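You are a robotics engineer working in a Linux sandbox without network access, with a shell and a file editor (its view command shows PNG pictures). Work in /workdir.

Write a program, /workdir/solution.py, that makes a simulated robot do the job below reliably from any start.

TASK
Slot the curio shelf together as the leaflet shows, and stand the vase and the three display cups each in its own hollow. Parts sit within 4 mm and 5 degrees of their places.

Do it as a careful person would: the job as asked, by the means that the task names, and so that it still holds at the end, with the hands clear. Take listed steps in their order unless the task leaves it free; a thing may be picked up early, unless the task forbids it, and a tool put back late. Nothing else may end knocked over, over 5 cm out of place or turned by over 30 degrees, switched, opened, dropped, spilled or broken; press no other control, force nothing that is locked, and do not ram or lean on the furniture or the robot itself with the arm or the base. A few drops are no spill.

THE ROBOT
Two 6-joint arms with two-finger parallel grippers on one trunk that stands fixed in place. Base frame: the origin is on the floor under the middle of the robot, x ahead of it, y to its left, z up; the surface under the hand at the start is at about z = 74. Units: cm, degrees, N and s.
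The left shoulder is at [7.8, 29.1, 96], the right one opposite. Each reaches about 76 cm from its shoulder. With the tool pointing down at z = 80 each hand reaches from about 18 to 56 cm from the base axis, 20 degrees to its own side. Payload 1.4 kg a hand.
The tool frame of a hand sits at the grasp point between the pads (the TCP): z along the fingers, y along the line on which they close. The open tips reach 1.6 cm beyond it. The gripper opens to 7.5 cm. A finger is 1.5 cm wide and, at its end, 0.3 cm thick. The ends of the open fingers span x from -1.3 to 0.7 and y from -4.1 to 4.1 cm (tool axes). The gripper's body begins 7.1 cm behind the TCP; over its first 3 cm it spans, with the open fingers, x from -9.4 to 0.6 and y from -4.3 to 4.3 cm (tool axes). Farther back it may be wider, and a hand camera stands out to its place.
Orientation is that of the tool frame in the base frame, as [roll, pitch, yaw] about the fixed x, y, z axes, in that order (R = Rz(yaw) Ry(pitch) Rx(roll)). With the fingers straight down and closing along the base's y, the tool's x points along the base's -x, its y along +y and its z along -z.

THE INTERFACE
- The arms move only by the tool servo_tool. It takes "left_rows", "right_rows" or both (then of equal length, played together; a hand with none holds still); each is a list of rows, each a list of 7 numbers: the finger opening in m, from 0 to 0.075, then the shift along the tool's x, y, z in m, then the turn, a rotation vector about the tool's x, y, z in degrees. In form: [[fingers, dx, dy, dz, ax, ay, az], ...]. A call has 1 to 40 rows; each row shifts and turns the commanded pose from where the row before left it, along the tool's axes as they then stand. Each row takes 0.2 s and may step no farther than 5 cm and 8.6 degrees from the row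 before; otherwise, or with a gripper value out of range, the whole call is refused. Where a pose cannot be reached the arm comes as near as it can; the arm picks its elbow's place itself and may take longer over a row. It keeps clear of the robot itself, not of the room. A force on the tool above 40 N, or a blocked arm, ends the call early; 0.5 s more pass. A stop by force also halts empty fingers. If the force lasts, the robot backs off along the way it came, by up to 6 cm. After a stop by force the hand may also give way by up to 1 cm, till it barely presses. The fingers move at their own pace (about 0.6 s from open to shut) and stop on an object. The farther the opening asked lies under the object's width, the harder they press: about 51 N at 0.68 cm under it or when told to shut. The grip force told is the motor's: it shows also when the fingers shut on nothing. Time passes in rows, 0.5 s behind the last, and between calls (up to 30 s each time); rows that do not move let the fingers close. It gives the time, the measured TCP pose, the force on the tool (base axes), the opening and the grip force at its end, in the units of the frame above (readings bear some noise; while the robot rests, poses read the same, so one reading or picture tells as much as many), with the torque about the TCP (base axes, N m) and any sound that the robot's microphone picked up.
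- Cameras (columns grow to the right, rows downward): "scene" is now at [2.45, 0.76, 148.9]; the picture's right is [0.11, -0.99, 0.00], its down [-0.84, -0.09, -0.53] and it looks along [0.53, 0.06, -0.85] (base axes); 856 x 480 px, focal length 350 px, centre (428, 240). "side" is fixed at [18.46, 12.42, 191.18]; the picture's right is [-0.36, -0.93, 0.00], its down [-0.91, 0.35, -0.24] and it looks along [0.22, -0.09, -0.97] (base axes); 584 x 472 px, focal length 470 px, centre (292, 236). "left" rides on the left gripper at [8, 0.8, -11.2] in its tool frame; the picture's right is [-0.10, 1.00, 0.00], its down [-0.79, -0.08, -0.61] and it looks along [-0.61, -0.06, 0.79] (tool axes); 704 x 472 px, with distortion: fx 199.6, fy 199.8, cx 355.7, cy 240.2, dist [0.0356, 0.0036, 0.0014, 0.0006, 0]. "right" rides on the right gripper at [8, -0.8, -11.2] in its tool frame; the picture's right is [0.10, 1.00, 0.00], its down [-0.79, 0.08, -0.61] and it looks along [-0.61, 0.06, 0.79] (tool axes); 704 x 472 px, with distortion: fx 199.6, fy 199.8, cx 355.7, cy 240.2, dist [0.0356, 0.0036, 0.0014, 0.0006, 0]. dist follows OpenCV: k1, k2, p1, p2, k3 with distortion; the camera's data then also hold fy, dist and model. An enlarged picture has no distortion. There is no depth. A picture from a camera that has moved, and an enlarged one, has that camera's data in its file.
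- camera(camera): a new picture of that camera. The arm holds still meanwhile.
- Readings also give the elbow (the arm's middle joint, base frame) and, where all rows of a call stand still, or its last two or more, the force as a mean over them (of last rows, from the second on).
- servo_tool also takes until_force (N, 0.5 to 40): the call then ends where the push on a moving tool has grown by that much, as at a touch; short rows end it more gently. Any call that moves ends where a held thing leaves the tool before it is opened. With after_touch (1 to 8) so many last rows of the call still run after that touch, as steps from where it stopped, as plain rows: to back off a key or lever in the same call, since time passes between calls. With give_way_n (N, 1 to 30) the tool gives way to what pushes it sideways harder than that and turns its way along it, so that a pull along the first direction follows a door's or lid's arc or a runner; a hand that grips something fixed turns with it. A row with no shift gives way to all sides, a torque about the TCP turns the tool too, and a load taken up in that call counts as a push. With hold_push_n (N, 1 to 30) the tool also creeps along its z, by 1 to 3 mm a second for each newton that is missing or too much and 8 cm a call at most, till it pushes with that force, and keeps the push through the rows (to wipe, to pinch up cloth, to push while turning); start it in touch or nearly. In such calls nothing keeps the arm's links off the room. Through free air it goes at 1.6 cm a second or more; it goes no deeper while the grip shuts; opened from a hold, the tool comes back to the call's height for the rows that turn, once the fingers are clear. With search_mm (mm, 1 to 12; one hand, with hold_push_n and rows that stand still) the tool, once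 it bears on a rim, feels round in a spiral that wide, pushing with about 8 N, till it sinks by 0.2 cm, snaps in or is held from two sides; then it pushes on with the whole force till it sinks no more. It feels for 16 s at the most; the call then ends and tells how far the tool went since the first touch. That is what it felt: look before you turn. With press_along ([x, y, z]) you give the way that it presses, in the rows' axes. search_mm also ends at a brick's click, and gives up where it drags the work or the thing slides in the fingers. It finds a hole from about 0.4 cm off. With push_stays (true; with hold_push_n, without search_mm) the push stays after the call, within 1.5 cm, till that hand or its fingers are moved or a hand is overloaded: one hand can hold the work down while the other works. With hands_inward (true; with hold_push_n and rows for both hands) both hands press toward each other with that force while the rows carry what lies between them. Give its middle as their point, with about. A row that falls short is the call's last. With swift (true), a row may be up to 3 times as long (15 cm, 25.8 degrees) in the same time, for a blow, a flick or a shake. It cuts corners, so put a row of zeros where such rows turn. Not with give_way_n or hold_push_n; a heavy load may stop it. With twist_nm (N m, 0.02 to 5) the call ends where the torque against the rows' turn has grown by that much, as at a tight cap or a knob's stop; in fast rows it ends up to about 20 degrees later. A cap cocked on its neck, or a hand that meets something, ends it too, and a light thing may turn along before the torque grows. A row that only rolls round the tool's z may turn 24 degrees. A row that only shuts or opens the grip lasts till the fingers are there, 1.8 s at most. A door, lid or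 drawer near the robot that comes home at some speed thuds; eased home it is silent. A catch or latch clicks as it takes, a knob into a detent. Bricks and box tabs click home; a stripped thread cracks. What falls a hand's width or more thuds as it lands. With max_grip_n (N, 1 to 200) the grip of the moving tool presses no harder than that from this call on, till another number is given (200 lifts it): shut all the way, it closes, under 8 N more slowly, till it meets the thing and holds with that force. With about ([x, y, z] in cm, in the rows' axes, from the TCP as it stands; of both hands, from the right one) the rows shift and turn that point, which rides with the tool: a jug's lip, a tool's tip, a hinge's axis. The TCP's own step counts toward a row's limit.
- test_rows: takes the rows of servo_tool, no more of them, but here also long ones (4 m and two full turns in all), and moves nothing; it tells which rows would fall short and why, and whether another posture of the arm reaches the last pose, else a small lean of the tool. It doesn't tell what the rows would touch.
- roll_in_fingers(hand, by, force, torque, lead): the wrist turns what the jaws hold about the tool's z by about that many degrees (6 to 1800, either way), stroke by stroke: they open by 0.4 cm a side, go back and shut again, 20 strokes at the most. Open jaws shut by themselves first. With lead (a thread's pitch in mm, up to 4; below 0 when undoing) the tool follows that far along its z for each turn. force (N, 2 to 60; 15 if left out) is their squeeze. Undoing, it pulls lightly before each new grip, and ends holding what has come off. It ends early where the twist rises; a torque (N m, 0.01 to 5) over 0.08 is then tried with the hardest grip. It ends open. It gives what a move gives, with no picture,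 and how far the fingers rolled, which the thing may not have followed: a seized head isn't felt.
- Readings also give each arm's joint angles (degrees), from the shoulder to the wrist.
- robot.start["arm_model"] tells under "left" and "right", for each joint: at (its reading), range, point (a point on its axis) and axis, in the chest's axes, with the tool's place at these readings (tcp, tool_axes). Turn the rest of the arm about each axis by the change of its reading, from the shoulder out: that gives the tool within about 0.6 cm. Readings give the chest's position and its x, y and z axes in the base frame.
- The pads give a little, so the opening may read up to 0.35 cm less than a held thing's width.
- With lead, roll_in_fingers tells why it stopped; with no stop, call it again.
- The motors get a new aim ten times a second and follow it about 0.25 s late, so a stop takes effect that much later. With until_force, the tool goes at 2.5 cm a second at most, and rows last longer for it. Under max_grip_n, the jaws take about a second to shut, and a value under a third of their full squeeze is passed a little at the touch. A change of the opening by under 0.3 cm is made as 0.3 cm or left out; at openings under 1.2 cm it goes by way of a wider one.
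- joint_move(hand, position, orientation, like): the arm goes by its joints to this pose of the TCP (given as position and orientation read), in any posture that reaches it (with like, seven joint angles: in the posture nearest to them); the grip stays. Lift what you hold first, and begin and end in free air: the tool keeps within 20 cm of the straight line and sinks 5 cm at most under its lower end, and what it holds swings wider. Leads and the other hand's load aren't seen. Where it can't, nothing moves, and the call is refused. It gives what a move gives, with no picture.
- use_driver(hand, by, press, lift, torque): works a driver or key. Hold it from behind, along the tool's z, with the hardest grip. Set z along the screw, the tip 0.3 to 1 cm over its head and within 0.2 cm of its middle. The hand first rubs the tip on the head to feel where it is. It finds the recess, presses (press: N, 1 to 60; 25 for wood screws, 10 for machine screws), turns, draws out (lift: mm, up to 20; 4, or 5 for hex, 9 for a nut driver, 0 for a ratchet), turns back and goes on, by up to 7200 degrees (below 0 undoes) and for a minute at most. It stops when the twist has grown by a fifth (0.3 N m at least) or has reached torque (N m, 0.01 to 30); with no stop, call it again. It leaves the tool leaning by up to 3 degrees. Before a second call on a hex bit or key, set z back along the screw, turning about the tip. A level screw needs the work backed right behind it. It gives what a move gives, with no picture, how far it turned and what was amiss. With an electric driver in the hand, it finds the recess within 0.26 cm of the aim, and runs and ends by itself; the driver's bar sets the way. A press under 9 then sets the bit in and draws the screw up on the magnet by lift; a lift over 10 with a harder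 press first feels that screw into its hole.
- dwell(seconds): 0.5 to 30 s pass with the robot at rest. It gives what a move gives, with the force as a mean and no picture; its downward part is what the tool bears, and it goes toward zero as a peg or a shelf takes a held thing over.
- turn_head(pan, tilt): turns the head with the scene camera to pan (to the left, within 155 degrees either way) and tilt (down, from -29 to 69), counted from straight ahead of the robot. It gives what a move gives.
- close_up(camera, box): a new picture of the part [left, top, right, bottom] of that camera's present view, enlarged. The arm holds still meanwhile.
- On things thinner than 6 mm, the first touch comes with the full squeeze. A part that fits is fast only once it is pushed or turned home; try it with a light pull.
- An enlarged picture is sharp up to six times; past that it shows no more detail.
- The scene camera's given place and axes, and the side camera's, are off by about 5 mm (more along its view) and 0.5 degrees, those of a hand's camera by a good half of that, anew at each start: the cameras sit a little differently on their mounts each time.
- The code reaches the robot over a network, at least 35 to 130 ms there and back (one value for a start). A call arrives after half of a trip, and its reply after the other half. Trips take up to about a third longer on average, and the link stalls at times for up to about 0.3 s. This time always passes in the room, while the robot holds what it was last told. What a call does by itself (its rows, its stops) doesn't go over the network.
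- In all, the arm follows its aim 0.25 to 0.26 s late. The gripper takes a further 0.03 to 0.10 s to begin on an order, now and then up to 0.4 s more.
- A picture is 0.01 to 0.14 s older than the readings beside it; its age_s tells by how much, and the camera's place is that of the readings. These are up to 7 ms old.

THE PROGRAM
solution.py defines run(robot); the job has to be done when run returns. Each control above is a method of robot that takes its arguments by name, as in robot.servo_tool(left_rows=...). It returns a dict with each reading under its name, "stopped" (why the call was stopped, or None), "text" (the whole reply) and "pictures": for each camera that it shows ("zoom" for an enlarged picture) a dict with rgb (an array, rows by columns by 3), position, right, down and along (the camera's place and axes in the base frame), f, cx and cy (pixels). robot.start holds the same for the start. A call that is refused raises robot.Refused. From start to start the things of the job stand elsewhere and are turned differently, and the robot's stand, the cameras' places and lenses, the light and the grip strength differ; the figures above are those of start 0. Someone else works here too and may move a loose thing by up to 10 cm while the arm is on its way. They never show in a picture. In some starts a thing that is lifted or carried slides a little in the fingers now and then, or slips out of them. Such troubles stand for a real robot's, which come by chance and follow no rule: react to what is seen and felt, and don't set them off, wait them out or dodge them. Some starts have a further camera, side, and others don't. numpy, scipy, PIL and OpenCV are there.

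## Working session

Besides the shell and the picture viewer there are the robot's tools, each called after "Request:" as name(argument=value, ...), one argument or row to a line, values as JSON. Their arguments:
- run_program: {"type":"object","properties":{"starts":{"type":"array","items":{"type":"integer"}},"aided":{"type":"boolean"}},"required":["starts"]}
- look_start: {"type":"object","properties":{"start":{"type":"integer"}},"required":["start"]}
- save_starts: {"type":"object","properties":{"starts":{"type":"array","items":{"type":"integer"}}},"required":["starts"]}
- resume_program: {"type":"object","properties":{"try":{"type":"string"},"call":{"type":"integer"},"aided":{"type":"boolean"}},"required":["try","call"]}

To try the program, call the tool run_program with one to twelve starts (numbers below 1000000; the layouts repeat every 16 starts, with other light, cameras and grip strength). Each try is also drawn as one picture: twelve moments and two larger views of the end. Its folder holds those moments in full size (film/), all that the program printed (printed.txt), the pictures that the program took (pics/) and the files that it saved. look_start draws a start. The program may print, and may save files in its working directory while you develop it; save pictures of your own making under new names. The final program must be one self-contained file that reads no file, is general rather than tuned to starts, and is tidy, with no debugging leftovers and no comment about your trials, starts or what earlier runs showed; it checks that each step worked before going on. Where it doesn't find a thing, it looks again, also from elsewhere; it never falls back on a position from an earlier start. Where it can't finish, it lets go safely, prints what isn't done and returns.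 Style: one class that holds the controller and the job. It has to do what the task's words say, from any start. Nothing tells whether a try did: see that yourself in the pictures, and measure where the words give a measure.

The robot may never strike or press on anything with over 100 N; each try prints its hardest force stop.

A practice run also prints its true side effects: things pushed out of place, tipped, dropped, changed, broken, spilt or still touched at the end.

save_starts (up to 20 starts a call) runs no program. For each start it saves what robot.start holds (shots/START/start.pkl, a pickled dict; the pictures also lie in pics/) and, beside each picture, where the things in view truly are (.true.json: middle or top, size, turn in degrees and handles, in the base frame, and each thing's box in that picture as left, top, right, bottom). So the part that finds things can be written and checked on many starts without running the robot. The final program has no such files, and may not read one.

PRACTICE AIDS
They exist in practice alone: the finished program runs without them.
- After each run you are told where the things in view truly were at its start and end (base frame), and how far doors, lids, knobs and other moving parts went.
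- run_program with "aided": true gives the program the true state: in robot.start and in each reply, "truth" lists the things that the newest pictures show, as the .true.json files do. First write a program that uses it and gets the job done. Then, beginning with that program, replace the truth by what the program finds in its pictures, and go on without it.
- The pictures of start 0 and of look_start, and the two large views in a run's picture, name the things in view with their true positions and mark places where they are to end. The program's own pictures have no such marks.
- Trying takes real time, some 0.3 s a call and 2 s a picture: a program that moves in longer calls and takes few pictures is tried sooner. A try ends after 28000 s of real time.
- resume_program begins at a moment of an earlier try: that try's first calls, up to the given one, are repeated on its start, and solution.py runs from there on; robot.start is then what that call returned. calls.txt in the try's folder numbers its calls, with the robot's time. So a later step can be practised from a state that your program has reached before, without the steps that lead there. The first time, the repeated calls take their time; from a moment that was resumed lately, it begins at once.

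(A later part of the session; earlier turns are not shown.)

```bash
cd /workdir && ls && cat cfg.py && wc -l src/*.py && cat build.py && cat sub.py && cat devjob.py && cat dev_solution.py
```

```text
__pycache__
build.py
cfg.py
dbg.py
dev.py
dev_solution.py
devjob.py
dry.py
e1.py
e2.py
ed1.py
ed10.py
ed11.py
ed12.py
ed2.py
ed3.py
ed4.py
ed5.py
ed6.py
ed7.py
ed8.py
ed9.py
ev.py
ev2.py
exp1.py
ins.py
job.py
kin.py
lib0.py
mont.py
pics
plan_view.py
reach.py
rp.py
runs
seq.py
shots
sl.py
solution.py
src
src_v1
src_v2
src_v3
src_v4
src_v5
start0
sub.py
sweep.npy
t1.py
t10.py
t11.py
t12.py
t13.py
t14.py
t15.py
t16.py
t17.py
t18.py
t19.py
t2.py
t20.py
t21.py
t22.py
t23.py
t24.py
t25.py
t26.py
t27.py
t28.py
t29.py
t3.py
t30.py
t31.py
t32.py
t33.py
t34.py
t35.py
t36.py
t37.py
t38.py
t39.py
t4.py
t40.py
t5.py
t6.py
t7.py
t8.py
t9.py
tc.py
tk.py
tl.py
tl2.py
tr.py
ts.py
v
vis.py
DROP=0.4; KINDS=''; STEPS_MAX=99; HEIGHT=(1.5,3.3)
   187 src/a_geometry.py
   370 src/b_shapes.py
   141 src/c_vision.py
   511 src/e_world.py
   190 src/f_arms.py
   202 src/g_plan.py
   376 src/h_job.py
  1977 total
import glob,sys
src=''.join(open(f).read() for f in sorted(glob.glob('/workdir/src/*.py')))
open('/workdir/job.py','w').write(src)
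def sub(f,a,b,c=1):
    f=f if '/' in f or f.endswith('.py') else __import__('glob').glob('/workdir/src/%s_*'%f)[0]
    s=open(f).read(); assert s.count(a)>=1,(f,a); assert c==0 or s.count(a)==1,('many',f,a); open(f,'w').write(s.replace(a,b))
"""dev harness: logs, truth comparison, state snapshots (replay with rp.py)"""
import pickle,time,traceback,copy
from job import *
import job,cfg
np.set_printoptions(precision=2,suppress=True,linewidth=200)
TRUE={'plinth':'shelf plinth','long board':'long shelf board','medium board':'medium shelf board','short board':'short shelf board','vase':'bud vase','tall upright':'tall upright'}
class Proxy:
    def __init__(s,r): s._r=r; s.start=r.start; s.Refused=r.Refused; s.n=0; s.truth=[]; s.pics=[]; s.real=0; s.seen={}; s.busy=()
    def __getattr__(s,k):
        def f(**a):
            s.n+=1; t=time.time(); r=getattr(s._r,k)(**a); s.real+=time.time()-t
            if r.get('truth'):
                s.truth=r['truth']
                for t in s.truth:
                    c=np.array(t['centre']); old=s.seen.setdefault(t['name'],[])
                    if old and min(norm(c-o) for o in old)>.6 and t['name'] not in s.busy: print('   ** call',s.n,t['name'],'at',c,t.get('yaw'),'nearest known',min(old,key=lambda o:norm(c-o))) if s.n>12 else 0
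                    if not old or min(norm(c-o) for o in old)>.6: old.append(c)
            if k=='close_up': s.pics.append(s.n)
            if r.get('stopped') or 'out of reach' in r['text'] or 'sound' in r['text'] or 'heard' in r['text'] or 'leant' in r['text']: print('   !! call',s.n,[l for l in r['text'].split('\n') if not l.startswith(('left_','right_','chest','head','time','stops so','left joints','right joints'))],r.get('left_joint angles'),r.get('right_joint angles'))
            return r
        return f
class Dev(CurioShelfJob):
    def state(s): return copy.deepcopy({k:({a:b for a,b in v.items() if a not in('pictures','truth')} if k=='reading' else v) for k,v in vars(s).items() if k not in('robot','lenses','log','t0')})
    def say(s,*a): print('[%d %.0fs]'%(s.robot.n,s.reading['time']),*a,flush=True)
    def tname(s,n): return TRUE.get(n,'display cup' if 'cup' in n else n[:13])
    def survey(s,view):
        s.log.append(dict(n=s.robot.n,state=s.state(),survey=(cv2.imencode('.jpg',view.rgb,[1,97])[1],view.f,view.centre+.5),truth=s.robot.truth)); t=time.time(); super().survey(view); s.log[-1]['after']=dict(s.local); e={}
        for n in s.parts():
            T=s.true(n)
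            if T is not None and n in BOARDS+UPRIGHTS+VESSELS+['plinth']: e[n]=s.pose(n)[:3,3]-T[:3,3]
        m=np.median(list(e.values()),0) if e else 0
        s.say('SURVEY %.0fs'%(time.time()-t),'missing',[n for n in SHAPES if n not in s.local],'built',len(s.built),'off',{n:(v-m).round(1).tolist() for n,v in e.items() if norm(v-m)>.8})
        pickle.dump(s.log,open('log.pkl','wb'))
    def true(s,n):
        k=s.tname(n); c=[t for t in s.robot.truth if t['name']==k]
        if not c: return None
        t=min(c,key=lambda t:norm(t['centre']-s.pose(n)[:3,3])); return shift(*t['centre'])@turn(Z,t.get('yaw',0))
    def observe(s,views,side,name,*a,**k):
        s.log.append(dict(n=s.robot.n,state=s.state(),pics=list(zip(s.robot.pics[-len(views):],[v.camera for v in views])),args=(side,name,*a),kw=k,truth=s.robot.truth))
        h=s.pose(side); l=s.local[name]; t=time.time(); r=super().observe(views,side,name,*a,**k); d=offset(h,s.pose(side)); e=offset(l,s.local[name]); s.log[-1]['after']=dict(s.local)
        out='  look %s %s ag %.2f/%.2f hand %s %.1f° part %s %.1f°'%(side[0],name,s.agreement(r,[name]),s.agreement(r),d[:3],norm(d[3:])/DEGREE,e[:3],norm(e[3:])/DEGREE)
        T,P=s.true(name),s.true('plinth')
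        if T is not None and len(views)>1:
            if P is not None: s.P=P[:3,3]
            if hasattr(s,'P'): out+=' err %s'%rotate(inv(s.pose('plinth')),(s.pose(name)[:3,3]-s.pose('plinth')[:3,3])-(T[:3,3]-s.P))
            if P is not None and name not in VESSELS: out+=' yaw %.1f'%((heading(inv(s.pose('plinth'))@s.pose(name))-heading(inv(P)@T)+90)%180-90)
        s.say(out); return r
    def miss(s,side,name,target,below):
        m=super().miss(side,name,target,below); print('        miss %.2f above %s lean %.1f  at %s'%(m.aside,m.gaps[:,2],m.leaning,m.gaps.mean(0)[:2])); return m
    def watch(s,side,name): s.say('  watch',side); super().watch(side,name)
    def draw_out(s,side,name,hook): s.say('DRAW',side,name); super().draw_out(side,name,hook)
    def press(s,side,name,gaps,force,entered): s.say('  press',force,'in' if entered else 'RIM'); super().press(side,name,gaps,force,entered)
    def take(s,side,name,grip):
        s.robot.busy=(); s.say('TAKE',side,name,'w',grip.width,'at',grip.pose[:3,3],'q',s.joints_for(side,s.pose(name)@grip.pose).round()); 
        if s.parent[name] in SIDES: s.robot.busy=(s.tname(name),)
        super().take(side,name,grip); s.robot.busy=(s.tname(name),); s.say('  width',s.reading[side+'_width'],s.reading[side+'_gripper_force'])
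    def pick(s,side,name,grip):
        if name in s.dropped or not any(k in name for k in cfg.KINDS.split(',')) or s.luck.random()>=cfg.DROP: return super().pick(side,name,grip)
        s.dropped.add(name); s.park(OTHER[side]); s.take(side,name,grip); h=s.luck.uniform(*cfg.HEIGHT); s.glide(side,h*Z); s.say('DROP',name,'%.1f'%h)
        s.set_fingers(side,min(grip.width+.8,7.5)); s.glide(side,1.5*Z); s.robot.busy=(); raise Trouble('test drop')
    def holds(s,side): return super().holds(side) and s.arms[side].opening==0
    def ready_steps(s): return [k for k in super().ready_steps() if k<cfg.STEPS_MAX]
    def hand_over(s,name,plan): s.say('HANDOVER',name,plan.meeting[:3,3],'cost %.1f'%plan.cost); super().hand_over(name,plan)
    def place(s,name,base,*a): s.say('PLACE',s.parent[name],name,'on',base); r=super().place(name,base,*a); s.say('  placed' if r else '  NOT IN','real %.0fs robot %.0fs'%(time.time()-s.t0,s.robot.real)); return r
    def do_step(s,step,*a):
        s.log.append(dict(n=s.robot.n,state=s.state(),step=step)); return super().do_step(step,*a)
def run(robot):
    j=Dev(Proxy(robot)); j.log=[]; j.dropped=set(); j.luck=np.random.default_rng(int(abs(robot.start["left_position"][0])*1e4)+int(robot.start["pictures"]["scene"]["rgb"].sum())); j.t0=time.time()
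    try: j.run()
    except Exception: traceback.print_exc(limit=-4,file=__import__('sys').stdout)
    j.say('END real %.0fs'%(time.time()-j.t0)); pickle.dump(j.log,open('log.pkl','wb'))
import sys,contextlib; sys.path.insert(0,'/workdir')
import devjob
def run(robot):
    with open('log.txt','w') as f, contextlib.redirect_stdout(f): devjob.run(robot)
    print(''.join(open('log.txt').readlines()[-4:]))
```

```bash
cd /workdir && cp -r src src_v6 && cat src/a_geometry.py src/b_shapes.py
```

```text
"""Slots the curio shelf together and stands the vase and the cups in their hollows.

Lengths are in cm and joint angles in degrees. A pose is a 4 x 4 matrix; a twist is a
shift followed by a rotation vector in radians. Most helpers also take stacks of them.
"""
from contextlib import suppress
from itertools import pairwise, product
from types import SimpleNamespace

import cv2
import numpy as np
from numpy.linalg import inv, norm
from scipy.linalg import block_diag
from scipy.optimize import nnls
from scipy.spatial import ConvexHull
from scipy.spatial.transform import Rotation

# ---------------------------------------------------------------------------- geometry

X, Y, Z = np.eye(3)
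SAME = np.eye(4)
DEGREE = np.pi / 180
TABLE = 74.0


def unit(v):
    return v / np.maximum(norm(v, axis=-1, keepdims=True), 1e-12)


def dot(a, b):
    return (a * b).sum(-1)


def twist(v):
    v = np.array(v, float)
    pose = np.tile(SAME, v.shape[:-1] + (1, 1))
    turns = Rotation.from_rotvec(v[..., 3:].reshape(-1, 3)).as_matrix()
    pose[..., :3, :3] = turns.reshape(v.shape[:-1] + (3, 3))
    pose[..., :3, 3] = v[..., :3]
    return pose


def untwist(pose):
    turns = Rotation.from_matrix(pose[..., :3, :3].reshape(-1, 3, 3)).as_rotvec()
    return np.concatenate([pose[..., :3, 3], turns.reshape(pose.shape[:-2] + (3,))], -1)


def nudged(pose, v):
    """The pose after a twist about its own origin, along the axes in which it is given."""
    moved = twist(v + np.zeros(pose.shape[:-2] + (6,)))
    moved[..., :3, :3] = moved[..., :3, :3] @ pose[..., :3, :3]
    moved[..., :3, 3] += pose[..., :3, 3]
    return moved


def offset(start, end):
    """The twist that nudges one pose to another."""
    step = end @ inv(start)
    step[..., :3, 3] = end[..., :3, 3] - start[..., :3, 3]
    return untwist(step)


def shift(x=0.0, y=0.0, z=0.0):
    return twist(np.stack(np.broadcast_arrays(x, y, z, 0, 0, 0), -1))


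def turn(axis, degrees):
    return twist(np.multiply.outer(np.radians(degrees), np.r_[0, 0, 0, axis]))


def frame(axes, origin):
    """The pose with these columns, made exactly orthogonal."""
    u, _, v = np.linalg.svd(axes)
    return np.vstack([np.c_[u @ v, origin], SAME[3]])


def rotate(pose, vectors):
    return vectors @ np.swapaxes(pose[..., :3, :3], -1, -2)


def carry(pose, points):
    return rotate(pose, points) + pose[..., None, :3, 3]


def heading(pose):
    return np.degrees(np.arctan2(pose[..., 1, 0], pose[..., 0, 0]))


def lean(pose):
    return np.degrees(np.arccos(np.clip(pose[..., 2, 2], -1, 1)))


def spread(shifts, degrees):
    """The covariance of a twist with these standard deviations."""
    return np.diag(np.r_[np.ones(3) * shifts, np.ones(3) * degrees * DEGREE] ** 2 + 1e-10)


def stretched(way):
    """The covariance of a shift along a line, with this vector as its standard deviation."""
    return block_diag(np.outer(way, way), np.zeros((3, 3)))


def levered(covariance, lever):
    """The covariance of the same twists, told about a point this far from their centre."""
    change = np.eye(6)
    change[:3, 3:] = np.cross(np.eye(3), lever).T
    return change @ covariance @ change.T


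# ---------------------------------------------------------------------------- the arms

SIDES = {"left": 1, "right": -1}
OTHER = {"left": "right", "right": "left"}
LOWEST = np.array([-148, -88, 2, -88, 2, -118.0])
HIGHEST = np.array([173, 118, 175, 88, 178, 118.0])
COMMAND_RANGE = LOWEST + [1, 1, 15, 1, 1, 1], HIGHEST - 1
PARKED = np.array([0, -10, 75, 50, 90, 0.0])
UPPER_ARM, FOREARM, ELBOW_BEND = 26.4, 25.22, 13.76
LEAST_BEND = 9
WRIST_LINK = 7.4
WRIST_TO_TOOL = np.array([4.32, 0, 16.68])
FRICTION = np.array([0.35, 0.9, 1.15, 0.75, 0.7, 0.7])
STIFFNESS = np.array([140, 140, 140, 17.5, 17.5, 17.5])
RUN_UP = np.array([1.0, 1.0, 2.0, 2.0, 2.0, 2.0])
HAND_CENTRE = np.array([-4, 0, -12.0])


def joint_axes(sign):
    return np.array([-sign * Z, Y, Y, Y, -sign * X, -sign * Z])


def arm_frames(sign, joints):
    """The frames behind the six joints, then the tool's, in the chest's frame."""
    links = [shift(6, 30 * sign), shift(2), shift(z=UPPER_ARM),
             turn(Y, -ELBOW_BEND) @ shift(z=FOREARM) @ turn(Y, ELBOW_BEND),
             shift(z=WRIST_LINK) @ turn(X, 90 * sign), SAME]
    frames = [SAME]
    for k, axis in enumerate(joint_axes(sign)):
        frames.append(frames[-1] @ links[k] @ turn(axis, joints[..., k]))
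    return np.stack(frames[1:] + [frames[-1] @ shift(*WRIST_TO_TOOL)], -3)


def arm_joints(sign, tool, least_bend):
    """The joint angles for a tool pose in the chest's frame, and the reach left over."""
    x, z = tool[..., :3, 0], tool[..., :3, 2]
    wrist = tool[..., :3, 3] - tool[..., :3, :3] @ WRIST_TO_TOOL - [6, 30 * sign, 0]
    outward = unit(wrist * [1, 1, 0])
    across = np.cross(Z, outward)
    pitch = np.arctan2(dot(z, outward), z[..., 2]) % (2 * np.pi)
    link = np.sin(pitch)[..., None] * outward + np.cos(pitch)[..., None] * Z
    unrolled = np.cross(across, link)
    out = dot(wrist, outward) - 2 - WRIST_LINK * np.sin(pitch)
    up = wrist[..., 2] - WRIST_LINK * np.cos(pitch)
    span = np.hypot(out, up)
    bend = np.arccos(np.clip((span ** 2 - UPPER_ARM ** 2 - FOREARM ** 2)
                             / (2 * UPPER_ARM * FOREARM), -1, np.cos(least_bend * DEGREE)))
    shoulder = np.arctan2(out, up) - np.arctan2(FOREARM * np.sin(bend),
                                                UPPER_ARM + FOREARM * np.cos(bend))
    elbow = bend + ELBOW_BEND * DEGREE
    joints = [-sign * np.arctan2(outward[..., 1], outward[..., 0]), shoulder, elbow,
              pitch - shoulder - elbow, np.arccos(np.clip(-sign * dot(z, across), -1, 1)),
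              -sign * np.arctan2(dot(np.cross(unrolled, x), z), dot(unrolled, x))]
    return np.degrees(np.stack(joints, -1)), UPPER_ARM + FOREARM - span


def jacobian(sign, frames, point):
    """The twist of a point on the hand for one degree of each joint, one row a joint."""
    axes = np.einsum("...kij,kj->...ki", frames[..., :6, :3, :3], joint_axes(sign))
    levers = point[..., None, :] - frames[..., :6, :3, 3]
    return np.concatenate([np.cross(axes, levers), axes], -1) * DEGREE


def paced(sign, corners, speed):
    """Joint angles, one set a row, that ease along a line with these corners."""
    dense = np.vstack([np.linspace(a, b, 8, endpoint=False) for a, b in pairwise(corners)]
                      + [corners[-1]])
    tools = arm_frames(sign, dense)[:, -1]
    steps = offset(tools[:-1], tools[1:])
    effort = np.max([norm(steps[:, :3], axis=1), norm(steps[:, 3:], axis=1) / (1.9 * DEGREE),
                     np.abs(np.diff(dense, axis=0)).max(1) / 2.5], 0)
    effort = np.r_[0, np.cumsum(effort + 1e-9)]
    rows = np.arange(1, int(effort[-1] / speed) + 5)
    pace = np.minimum(np.minimum(rows / 2, rows[::-1] / 4), 1)
    return np.stack([np.interp(np.cumsum(pace) / pace.sum() * effort[-1], effort, angles)
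                     for angles in dense.T], 1)


# ---------------------------------------------------------------------------- the kit

EDGE_STEP = 0.1
TENON = 1.4
THICKNESS = 1.2
ROUNDING = np.array([0.02, 0.05, 0.07])
HOLLOW_DEPTH = 0.3
HALF_TURN = turn(Z, 180)

# Mean and spread of redness, blueness and lightness, as logarithms against the table top.
COLOURS = {
    "table": ((0, 0, 0), (0.05, 0.04, 0.45)),
    "dark wood": ((0.22, -0.13, -1.1), (0.1, 0.1, 0.4)),
    "red wood": ((0.47, -0.4, -0.8), (0.13, 0.16, 0.5)),
    "pale wood": ((0.04, -0.25, -0.15), (0.08, 0.12, 0.5)),
    "white": ((-0.03, 0.1, 0.2), (0.05, 0.05, 0.25)),
    "blue": ((-0.25, 0.55, -0.9), (0.2, 0.3, 0.7)),
    "yellow": ((0.22, -0.9, -0.65), (0.13, 0.35, 0.7)),
    "red": ((0.9, -0.4, -1.1), (0.3, 0.3, 0.7)),
}


def solid(corners):
    """A convex solid: its planes, and a ball around it."""
    corners = np.asarray(corners, float)
    centre = corners.mean(0)
    planes = np.unique(ConvexHull(corners).equations.round(5), axis=0)
    return planes, centre, norm(corners - centre, axis=1).max()


def block(low, high):
    return solid(list(product(*zip(low, high))))


def placed(pose, solids):
    back = inv(pose)
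    return [(planes @ back, carry(pose, centre)[0], radius) for planes, centre, radius in solids]


def padded(solids, by):
    return [(planes - [0, 0, 0, by], centre, radius + 2 * by) for planes, centre, radius in solids]


def clearance(points, solids, enough=np.inf):
    """The distance of each point to the nearest solid, told up to `enough`."""
    flat = points.reshape(-1, 3)
    gap = np.full(len(flat), float(enough))
    for planes, centre, radius in solids:
        near = np.flatnonzero(dot(flat - centre, flat - centre) < (radius + enough) ** 2)
        outside = (planes[:, :3] @ flat[near].T + planes[:, 3:]).max(0)
        gap[near] = np.minimum(gap[near], outside)
    return gap.reshape(points.shape[:-1])


def hidden(eye, points, solids):
    """Which of the points lie clearly behind a solid, seen from the eye."""
    rays = unit(points - eye)
    points = points - 0.3 * rays
    behind = np.zeros(len(points), bool)
    for planes, centre, radius in solids:
        tangent = np.sqrt(max(dot(centre - eye, centre - eye) - radius ** 2, 0)) or -np.inf
        near = np.flatnonzero(rays @ (centre - eye) > tangent)
        start = planes[:, :3] @ eye + planes[:, 3] + 0.03
        change = (points[near] - eye) @ planes[:, :3].T + 1e-9
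        crossing = -start / change
        enters = np.where(change < 0, crossing, 0).max(1, initial=0)
        behind[near] |= enters < np.where(change > 0, crossing, 1).min(1, initial=1)
    return behind


def edge(start, end, faces, widths=(9, 9)):
    """Samples of an edge: point, direction, the two faces' normals and their widths.

    The direction's length is the sample's weight; the few of a short edge count for more."""
    start, end = np.array(start, float), np.array(end, float)
    way, length = unit(end - start), norm(end - start)
    along = np.arange(0.12, length - 0.1, EDGE_STEP)[:, None]
    weight = np.clip(np.sqrt(3 / length), 0.5, 2)
    return np.c_[start + along * way, np.tile(np.r_[weight * way, *faces, *widths], (len(along), 1))]


def ring(centre, radius, normal):
    angle = np.arange(0, 2 * np.pi, EDGE_STEP / radius)[:, None]
    spokes = np.cos(angle) * Y + np.sin(angle) * np.cross(normal, Y)
    return np.c_[centre + radius * spokes, np.cross(normal, spokes),
                 np.tile(np.r_[normal, normal, 9, 9], (len(angle), 1))]


def border(corners, normal):
    return [edge(a, b, (normal, normal)) for a, b in zip(corners, np.roll(corners, 1, 0))]


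def slab(size, colour, slots=(), hollow=None, feet=0):
    """A board or block, with slots at these places along it and a hollow (place, radius)."""
    half, axes, edges = np.array(size) / 2, np.eye(3), []
    body = half - feet / 2 * Z
    for k, s, t in product(range(3), (-1, 1), (-1, 1)):
        i, j = (k + 1) % 3, (k + 2) % 3
        middle, reach = half - body + body * (s * axes[i] + t * axes[j]), body * axes[k]
        edges.append(edge(middle - reach, middle + reach, (s * axes[i], t * axes[j]),
                          (size[j], size[i])))
    mouth = np.array([[-1, -1, 0], [1, -1, 0], [1, 1, 0], [-1, 1, 0]]) * [0.65, 1.65, 0]
    for x, side in product(slots, (1,) if feet else (1, -1)):
        edges += border(mouth + [x, 0, side * half[2]], side * Z)
    if hollow:
        edges.append(ring(np.array([hollow[0], 0, half[2]]), hollow[1], Z))
    rim = [(x, y, 1) for x in np.linspace(-1, 1, 6) for y in (-1, 1)] + [(-1, 0, 1), (1, 0, 1)]
    return SimpleNamespace(
        half=half, colour=colour, edges=np.vstack(edges), solids=[block(-half, half)], hollow=hollow,
        inside=np.vstack([rim * (half - [0.7, 0.7, 0.3]), rim * half * [0.8, 0.65, 0.7]]),
        outside=rim * (half + [1.3, 1.3, -0.3]),
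        cloud=np.vstack([rim * half, rim * half * [1, 1, -1]]))


def upright(body, holes):
    """A plate with rounded edges and a chamfered tenon at each end."""
    shoulder, edges, solids = body / 2, [], [block((-0.6, -2.9, -body / 2), (0.6, 2.9, body / 2))]
    neck, tip = shoulder + TENON - 0.3, shoulder + TENON
    face, side, end = np.array([0.6, 2.9, shoulder]) - ROUNDING
    for s in (-1, 1):
        edges += [ring(np.array([0.6 * s, 0, z]), 1.1, s * X) for z in holes]
        edges += [edge((face * s, side * t, -end), (face * s, side * t, end),
                       (s * X, t * Y), (5.8, 1.2)) for t in (-1, 1)]
    for s, up in product((-1, 1), (-1, 1)):
        z0, z1, z2 = up * end, up * neck, up * tip
        bevel_x, bevel_y = unit(1.2 * s * X + up * Z), unit(1.2 * s * Y + up * Z)
        edges += [
            edge((-face, side * s, z0), (face, side * s, z0), (s * Y, up * Z), (body, 1.3)),
            edge((0.35 * s, -1.35, z2), (0.35 * s, 1.35, z2), (bevel_x, up * Z), (0.2, 0.2)),
            edge((-0.35, 1.35 * s, z2), (0.35, 1.35 * s, z2), (bevel_y, up * Z), (0.2, 0.2)),
            edge((0.6 * s, -1.6, z1), (0.6 * s, 1.6, z1), (bevel_x, s * X), (0.2, 0.2))]
        for t in (-1, 1):
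            x, faces = face * t, (t * X, s * Y)
            edges += [edge((x, 1.6 * s, z0), (x, side * s, z0), (t * X, up * Z), (body, 1.2)),
                      edge((x, 1.6 * s, z0), (x, 1.6 * s, z1), faces, (3.2, 1.2)),
                      edge((x, 1.6 * s, z1), (0.35 * t, 1.35 * s, z2),
                           (unit(1.2 * t * X + up * Z), bevel_y), (0.2, 0.2))]
    corners = np.array(list(product((-1, 1), repeat=3)))
    solids.append(solid(np.vstack([corners * [0.6, 1.6, neck], corners * [0.35, 1.35, tip]])))
    rim = [(0, y, z) for z in np.linspace(-1, 1, 4) for y in (-1, 1)]
    half = np.array([0.6, 2.9, tip])
    return SimpleNamespace(
        half=half, colour="red wood", edges=np.vstack(edges), solids=solids,
        inside=np.vstack([rim * np.array([0, 2.2, shoulder - 0.6]), [Z * neck, -Z * neck]]),
        outside=rim * (half + 1.3),
        cloud=np.vstack([corners * [0.6, 2.9, shoulder], corners * [0.4, 1.4, tip], rim * half * 0.6]))


def vessel(profile, colour, waist=None):
    """A round thing from its (radius, height) profile; convex above and below the waist."""
    profile = np.array(profile, float) - [0, np.max(profile, 0)[1] / 2]
    arc = np.r_[0, np.cumsum(norm(np.diff(profile, axis=0), axis=1))]
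    fine = np.stack([np.interp(np.arange(0, arc[-1], 0.04), arc, p) for p in profile.T], 1)
    slope = unit(np.gradient(cv2.GaussianBlur(fine, (1, 7), 0, borderType=cv2.BORDER_REPLICATE),
                             axis=0))

    def spun(section, count):
        turns = turn(Z, np.linspace(0, 360, count + 1))
        return rotate(turns, np.insert(section, 1, 0, axis=1))

    pieces = [profile[1:-1]] if waist is None else [profile[1:waist + 1], profile[waist:-1]]
    radius, top = profile.max(0)
    return SimpleNamespace(
        half=np.array([radius, radius, top]), colour=colour, edges=None,
        surface=np.concatenate([spun(fine, 90), spun(slope[:, ::-1] * [1, -1], 90)], -1),
        solids=[solid(spun(np.r_[p[:-1:2], p[-1:]], 10).reshape(-1, 3)) for p in pieces],
        inside=spun(profile[2:-1:2] * [0.55, 0.9], 4)[1:].reshape(-1, 3),
        outside=spun(np.array([[radius + 1.6, 0]]), 8)[1:].reshape(-1, 3),
        cloud=spun(profile[1:-1:2], 8)[1:].reshape(-1, 3))


def leaflet():
    """The folded card that stands behind the plinth."""
    half = np.array([21.1, 9.65, 13.05])
    face = np.array([[-1, -1, -1], [1, -1, -1], [1, 0.58, 1], [-1, 0.58, 1]]) * half
    rim = np.vstack([np.linspace(a, b, 6) for a, b in zip(face, np.roll(face, 1, 0))])
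    middle = face.mean(0)
    return SimpleNamespace(
        half=half, colour="white", edges=np.vstack(border(face, unit(Z - 1.7 * Y))),
        solids=[solid(np.vstack([face, face[:2] * [1, -1, 1]]))], cloud=rim,
        inside=middle + (rim - middle) * 0.96, outside=middle + (rim - middle) * 1.06)


CUP = [(1.1, 0), (1.34, 0), (1.36, 0.21), (1.6, 0.32), (1.96, 0.61), (2.22, 1.04), (2.34, 1.6),
       (2.4, 2.3), (2.52, 2.62), (2.56, 2.78), (2.46, 2.88), (2.33, 2.92), (2.18, 2.85), (2.08, 2.63)]
VASE = [(1.3, 0), (1.65, 0), (1.75, 0.4), (2.07, 1.71), (2.41, 3.1), (2.48, 4.7), (2.2, 5.7),
        (1.05, 7.3), (1.02, 8.2), (1.03, 9.0), (1.33, 9.46), (1.26, 9.6), (1.0, 9.6)]
POSTS = [f"short upright {k}" for k in range(1, 6)]
UPRIGHTS = POSTS + ["tall upright"]
BOARDS = ["long board", "medium board", "short board"]
VESSELS = ["blue cup", "yellow cup", "red cup", "vase"]
ONE_WAY = ["plinth", "long board", "medium board"]
SHAPES = {
    "leaflet": leaflet(),
    "plinth": slab((33, 11, 2.6), "dark wood", (-13.5, 0.5, 13.5), (7, 2), feet=0.6),
    "rack": slab((18, 17, 2), "pale wood"),
    "long board": slab((23, 5.8, 1.2), "red wood", (-9.5, -5.2, 4.8, 9.5), (-0.2, 1.75)),
    "medium board": slab((18, 5.8, 1.2), "red wood", (-7, 1, 7), (-3.3, 1.75)),
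    "short board": slab((15, 5.8, 1.2), "red wood", (-5, 5), (0, 1.75)),
    "tall upright": upright(13.2, (-3.3, 3.3)),
    **dict.fromkeys(POSTS, upright(6, (0,))),
    **{f"{colour} cup": vessel(CUP, colour) for colour in ("blue", "yellow", "red")},
    "vase": vessel(VASE, "white", waist=7),
}

# The leaflet's steps: the part, where its underside's middle goes in the plinth's frame,
# and the steps on which it rests.
STEPS = [
    ("short upright", -13.5, -0.1, ()), ("short upright", 0.5, -0.1, ()),
    ("tall upright", 13.5, -0.1, ()),
    ("medium board", -6.5, 7.3, (0, 1)),
    ("blue cup", -9.8, 8.5 - HOLLOW_DEPTH, (3,)), ("vase", 7, 0.9, ()),
    ("short upright", -5.5, 7.1, (3,)),
    ("long board", 4, 14.5, (2, 6)),
    ("yellow cup", 3.8, 15.7 - HOLLOW_DEPTH, (7,)),
    ("short upright", -1.2, 14.3, (7,)), ("short upright", 8.8, 14.3, (7,)),
    ("short board", 3.8, 21.7, (9, 10)),
    ("red cup", 3.8, 22.9 - HOLLOW_DEPTH, (11,)),
]


def parts_for(step):
    return POSTS if STEPS[step][0] == "short upright" else [STEPS[step][0]]


def seat(step):
    """The pose of a step's part in the plinth's frame."""
    return shift(STEPS[step][1], 0, STEPS[step][2] + SHAPES[parts_for(step)[0]].half[2])


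def rack_seats(name):
    return shift(*np.transpose(list(product((-6, 0, 6), (-4.8, 4.8)))), 1 - TENON + SHAPES[name].half[2])


def feet(name):
    """The points of a part that have to meet their slots, tenons or hollow."""
    length, _, half = SHAPES[name].half
    aside = X * (length - 2) if name in BOARDS else Y * 1.6 * (name in UPRIGHTS)
    return np.array([aside, -aside]) - half * Z


def rests(name):
    """The ways in which a part can rest on the table: its pose there and the yaws to try."""
    half = SHAPES[name].half
    standing, lying = shift(z=half[2]), shift(z=half[0]) @ turn(Y, 90)
    if name == "leaflet":
        return [(standing, range(-124, -54, 2))]
    if name == "vase":
        return [(standing, [0]), (lying, range(0, 360, 15))]
    if name in VESSELS:
        return [(standing, [0])]
    return [(lying if name in UPRIGHTS else standing, range(0, 180, 5))]


def safe_rests(name):
    """The poses in which a part can be set down on the table, the steadiest first."""
    rest = rests(name)[0][0]
    if name in VESSELS:
        return [rest]
    on_edge = shift(z=SHAPES[name].half[1]) @ turn(X, [90, -90])
    return [rest, rest @ (HALF_TURN if name in UPRIGHTS else turn(X, 180)), *on_edge]


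# The hand in the tool's frame: one finger with its pad at y = 0, the body and the camera.
FINGERTIP = 1.6
FINGER = np.array([(-0.9, 0, 1.6), (0.7, 0, 1.6), (-0.9, 0.3, 1.6), (0.7, 0.3, 1.6),
                   (-10.2, 0, -5.6), (0.9, 0, -5.6), (-10.2, 2.3, -5.6), (0.9, 2.3, -5.6),
                   (-9.4, 0, -7.1), (0.6, 2.3, -7.1), (0.6, 0, -7.1), (-9.4, 2.3, -7.1)])
FINGER_SOLIDS = {side: [solid(FINGER * [1, side, 1])] for side in (-1, 1)}
HAND_SOLIDS = [block((-9.4, -4.3, -10.1), (0.6, 4.3, -7.1)),
               block((-7.6, -3.3, -19), (-1, 3.3, -10))]
CAMERA_SOLIDS = [block((7.3, -2, -13.8), (10.3, 2, -10.8)), block((-1, -1.3, -13.5), (8, 1.3, -11.5))]
LINK_SOLIDS = [block((-3.5, -3.5, -3), (3.5, 3.5, UPPER_ARM + 3))]
WRIST_SOLIDS = [block((-10, -3.3, 4), (3, 3.3, 10.6))]
CHEST_SOLIDS = [block((-15, -41, -10), (15.8, 41, -6.3))]
BODY_SPACE = [block((-15, -42, -11), (17.3, 42, -5.5)), block((-8, -4, -7), (4, 4, 60))]


# Balls that fill the hand: their centres, the side to which each opens, and their radii.
FINGER_BALLS = [(-0.7, 1.45, 0.15), (0.5, 1.45, 0.15), (-2, 0, 0.35), (0.4, 0, 0.35),
                (-4, -2.3, 0.65), (-1.8, -2.3, 0.65), (0.2, -2.3, 0.65), (-6.6, -4, 0.9),
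                (-0.1, -4, 0.9)] + [(x, -5.9, 1.15) for x in (-9, -6, -3, -0.3)]
BALL_CENTRES, BALL_SIDES, BALL_RADII = np.hsplit(np.array(
    [(x, side * r, z, side, r) for x, z, r in FINGER_BALLS for side in (-1, 1)]
    + [(x, y, -8.6, 0, 1.7) for x in (-7.8, -4.4, -1) for y in (-2.7, 0, 2.7)]
    + [(-4.3, 0, -13, 0, 3.5), (1, 0, -12.5, 0, 1.3), (4.5, 0, -12.5, 0, 1.3),
       (8.8, -0.7, -12.3, 0, 1.5), (8.8, 0.7, -12.3, 0, 1.5)]), [3, 4])
WRIST_BALLS = np.array([(0, 0, WRIST_LINK), (-6.5, 0, WRIST_LINK)])
ARM_RADII = np.r_[BALL_RADII[:, 0], np.full(7, 4.3)]
ARM_MARGINS = np.r_[0.5 + 0.13 * norm(BALL_CENTRES - FINGERTIP * Z, axis=1), np.full(7, 3.5)]
WIDE_OPEN = 7.5


def hand_balls(opening):
    return BALL_CENTRES + np.multiply.outer(opening, BALL_SIDES * Y / 2)


def hand_solids(opening):
    return HAND_SOLIDS + [s for side, finger in FINGER_SOLIDS.items()
                          for s in placed(shift(y=side * opening / 2), finger)]


def symmetries(name):
    """The turns that leave a part looking the same."""
    if name in VESSELS:
        return turn(Z, np.arange(0, 360, 20))
    if name in UPRIGHTS:
        return np.array([SAME, HALF_TURN, turn(X, 180), turn(Y, 180)])
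    return np.array([SAME] if name in ONE_WAY else [SAME, HALF_TURN])


def grips(turns, points, yaws, tilts, beyond, width, opening, cost=0.0):
    """Grips from above on the part turned in these ways, with the fingertips reaching
    `beyond` each point. A positive tilt lowers the side of the hand that has the camera."""
    found = []
    for turned, point, yaw, tilt in product(turns, points, yaws, tilts):
        corner = 0 if beyond else 0.8 * abs(np.sin(tilt * DEGREE))
        pose = (turned @ shift(*(point + corner * Z)) @ turn(Z, yaw) @ turn(Y, 180 - tilt)
                @ shift(0.1 + 0.2 * beyond, 0, beyond - FINGERTIP))
        found.append(SimpleNamespace(pose=pose, width=width, opening=opening, cost=(
            cost + ((tilt - 12) / 50) ** 2 + (point[0] / 9) ** 2)))
    return found


def regripped(grip, pose):
    return SimpleNamespace(**{**vars(grip), "pose": pose})


def grips_for(name):
    """The tool poses, in the part's frame, in which a hand can hold it."""
    length, _, top = SHAPES[name].half
    flat = range(-35, 41, 10)
    if name in BOARDS:
        wall = 1.85 if name == "short board" else 1.35
        return (grips([SAME], [(x, 0, -0.4) for x in (-4, -2, 0, 2, 4)], (0, 180), flat, 0,
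                      5.8, WIDE_OPEN)
                + grips(turn(X, [90, -90]), [(x, 0, 1.6) for x in (-2.5, 0, 2.5)], (0, 180),
                        range(-30, 46, 15), 1.3, THICKNESS, 3.6)
                + grips([SAME, HALF_TURN], [(length - wall / 2, 0, -0.3)], (90, 270),
                        range(5, 46, 10), 0, wall, wall + 0.9, cost=2))
    if name in UPRIGHTS:
        turns = symmetries(name)
        return (grips(turns, [(0, 0, top - 2.3)], (90,), range(-30, 81, 10), 1.2, THICKNESS, 3.6)
                + grips(turns @ turn(Y, 90), [(x, 0, -0.4) for x in (2.6 - top, 0, top - 2.6)], (0,),
                        flat, 0, 5.8, WIDE_OPEN, cost=1))
    if name == "vase":
        return grips([SAME], [(0, 0, top - 0.3)], range(0, 360, 10), range(-20, 81, 10), 0.9, 2.6, 5)
    return grips([SAME], [(0, 0, top - 0.2)], range(0, 360, 20), range(-20, 79, 7), 1.2, 5.1, 7)


def clashes(givers, takers):
    """For each pair of grips on one part, the cost of the two hands' nearness."""
    def gaps(holders, others):
        ways = np.array([g.pose for g in others])[:, None] @ shift(z=[0, -2.5, -5])
        balls = carry(ways, hand_balls([[g.opening] for g in others]))
        return np.array([(clearance(balls, placed(g.pose, hand_solids(g.opening) + CAMERA_SOLIDS), 6)
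                          - BALL_RADII.T).min((1, 2)) for g in holders])

    gap = np.minimum(gaps(givers, takers), gaps(takers, givers).T)
    return np.where(gap > 0.9, 2 * np.maximum(1 - gap / 3, 0), np.inf)


GRIPS = {name: grips_for(name) for name in BOARDS + UPRIGHTS + VESSELS}
# The shut fingers set in a board's hollow, and an empty hand pointed at a spot from afar.
HOOKS = {name: grips(turn(X, [-25, 0, 25]), [(SHAPES[name].hollow[0], 0, 0.6 - HOLLOW_DEPTH)],
                     range(0, 360, 30), (-20, 0, 20, 40), 0, 0, 0) for name in BOARDS}
WATCHES = [grip for distance in (15, 22, 32) for grip in grips(
    [SAME], [np.zeros(3)], range(0, 360, 15), (20, 35, 50, 65), -distance, WIDE_OPEN, WIDE_OPEN)]
```

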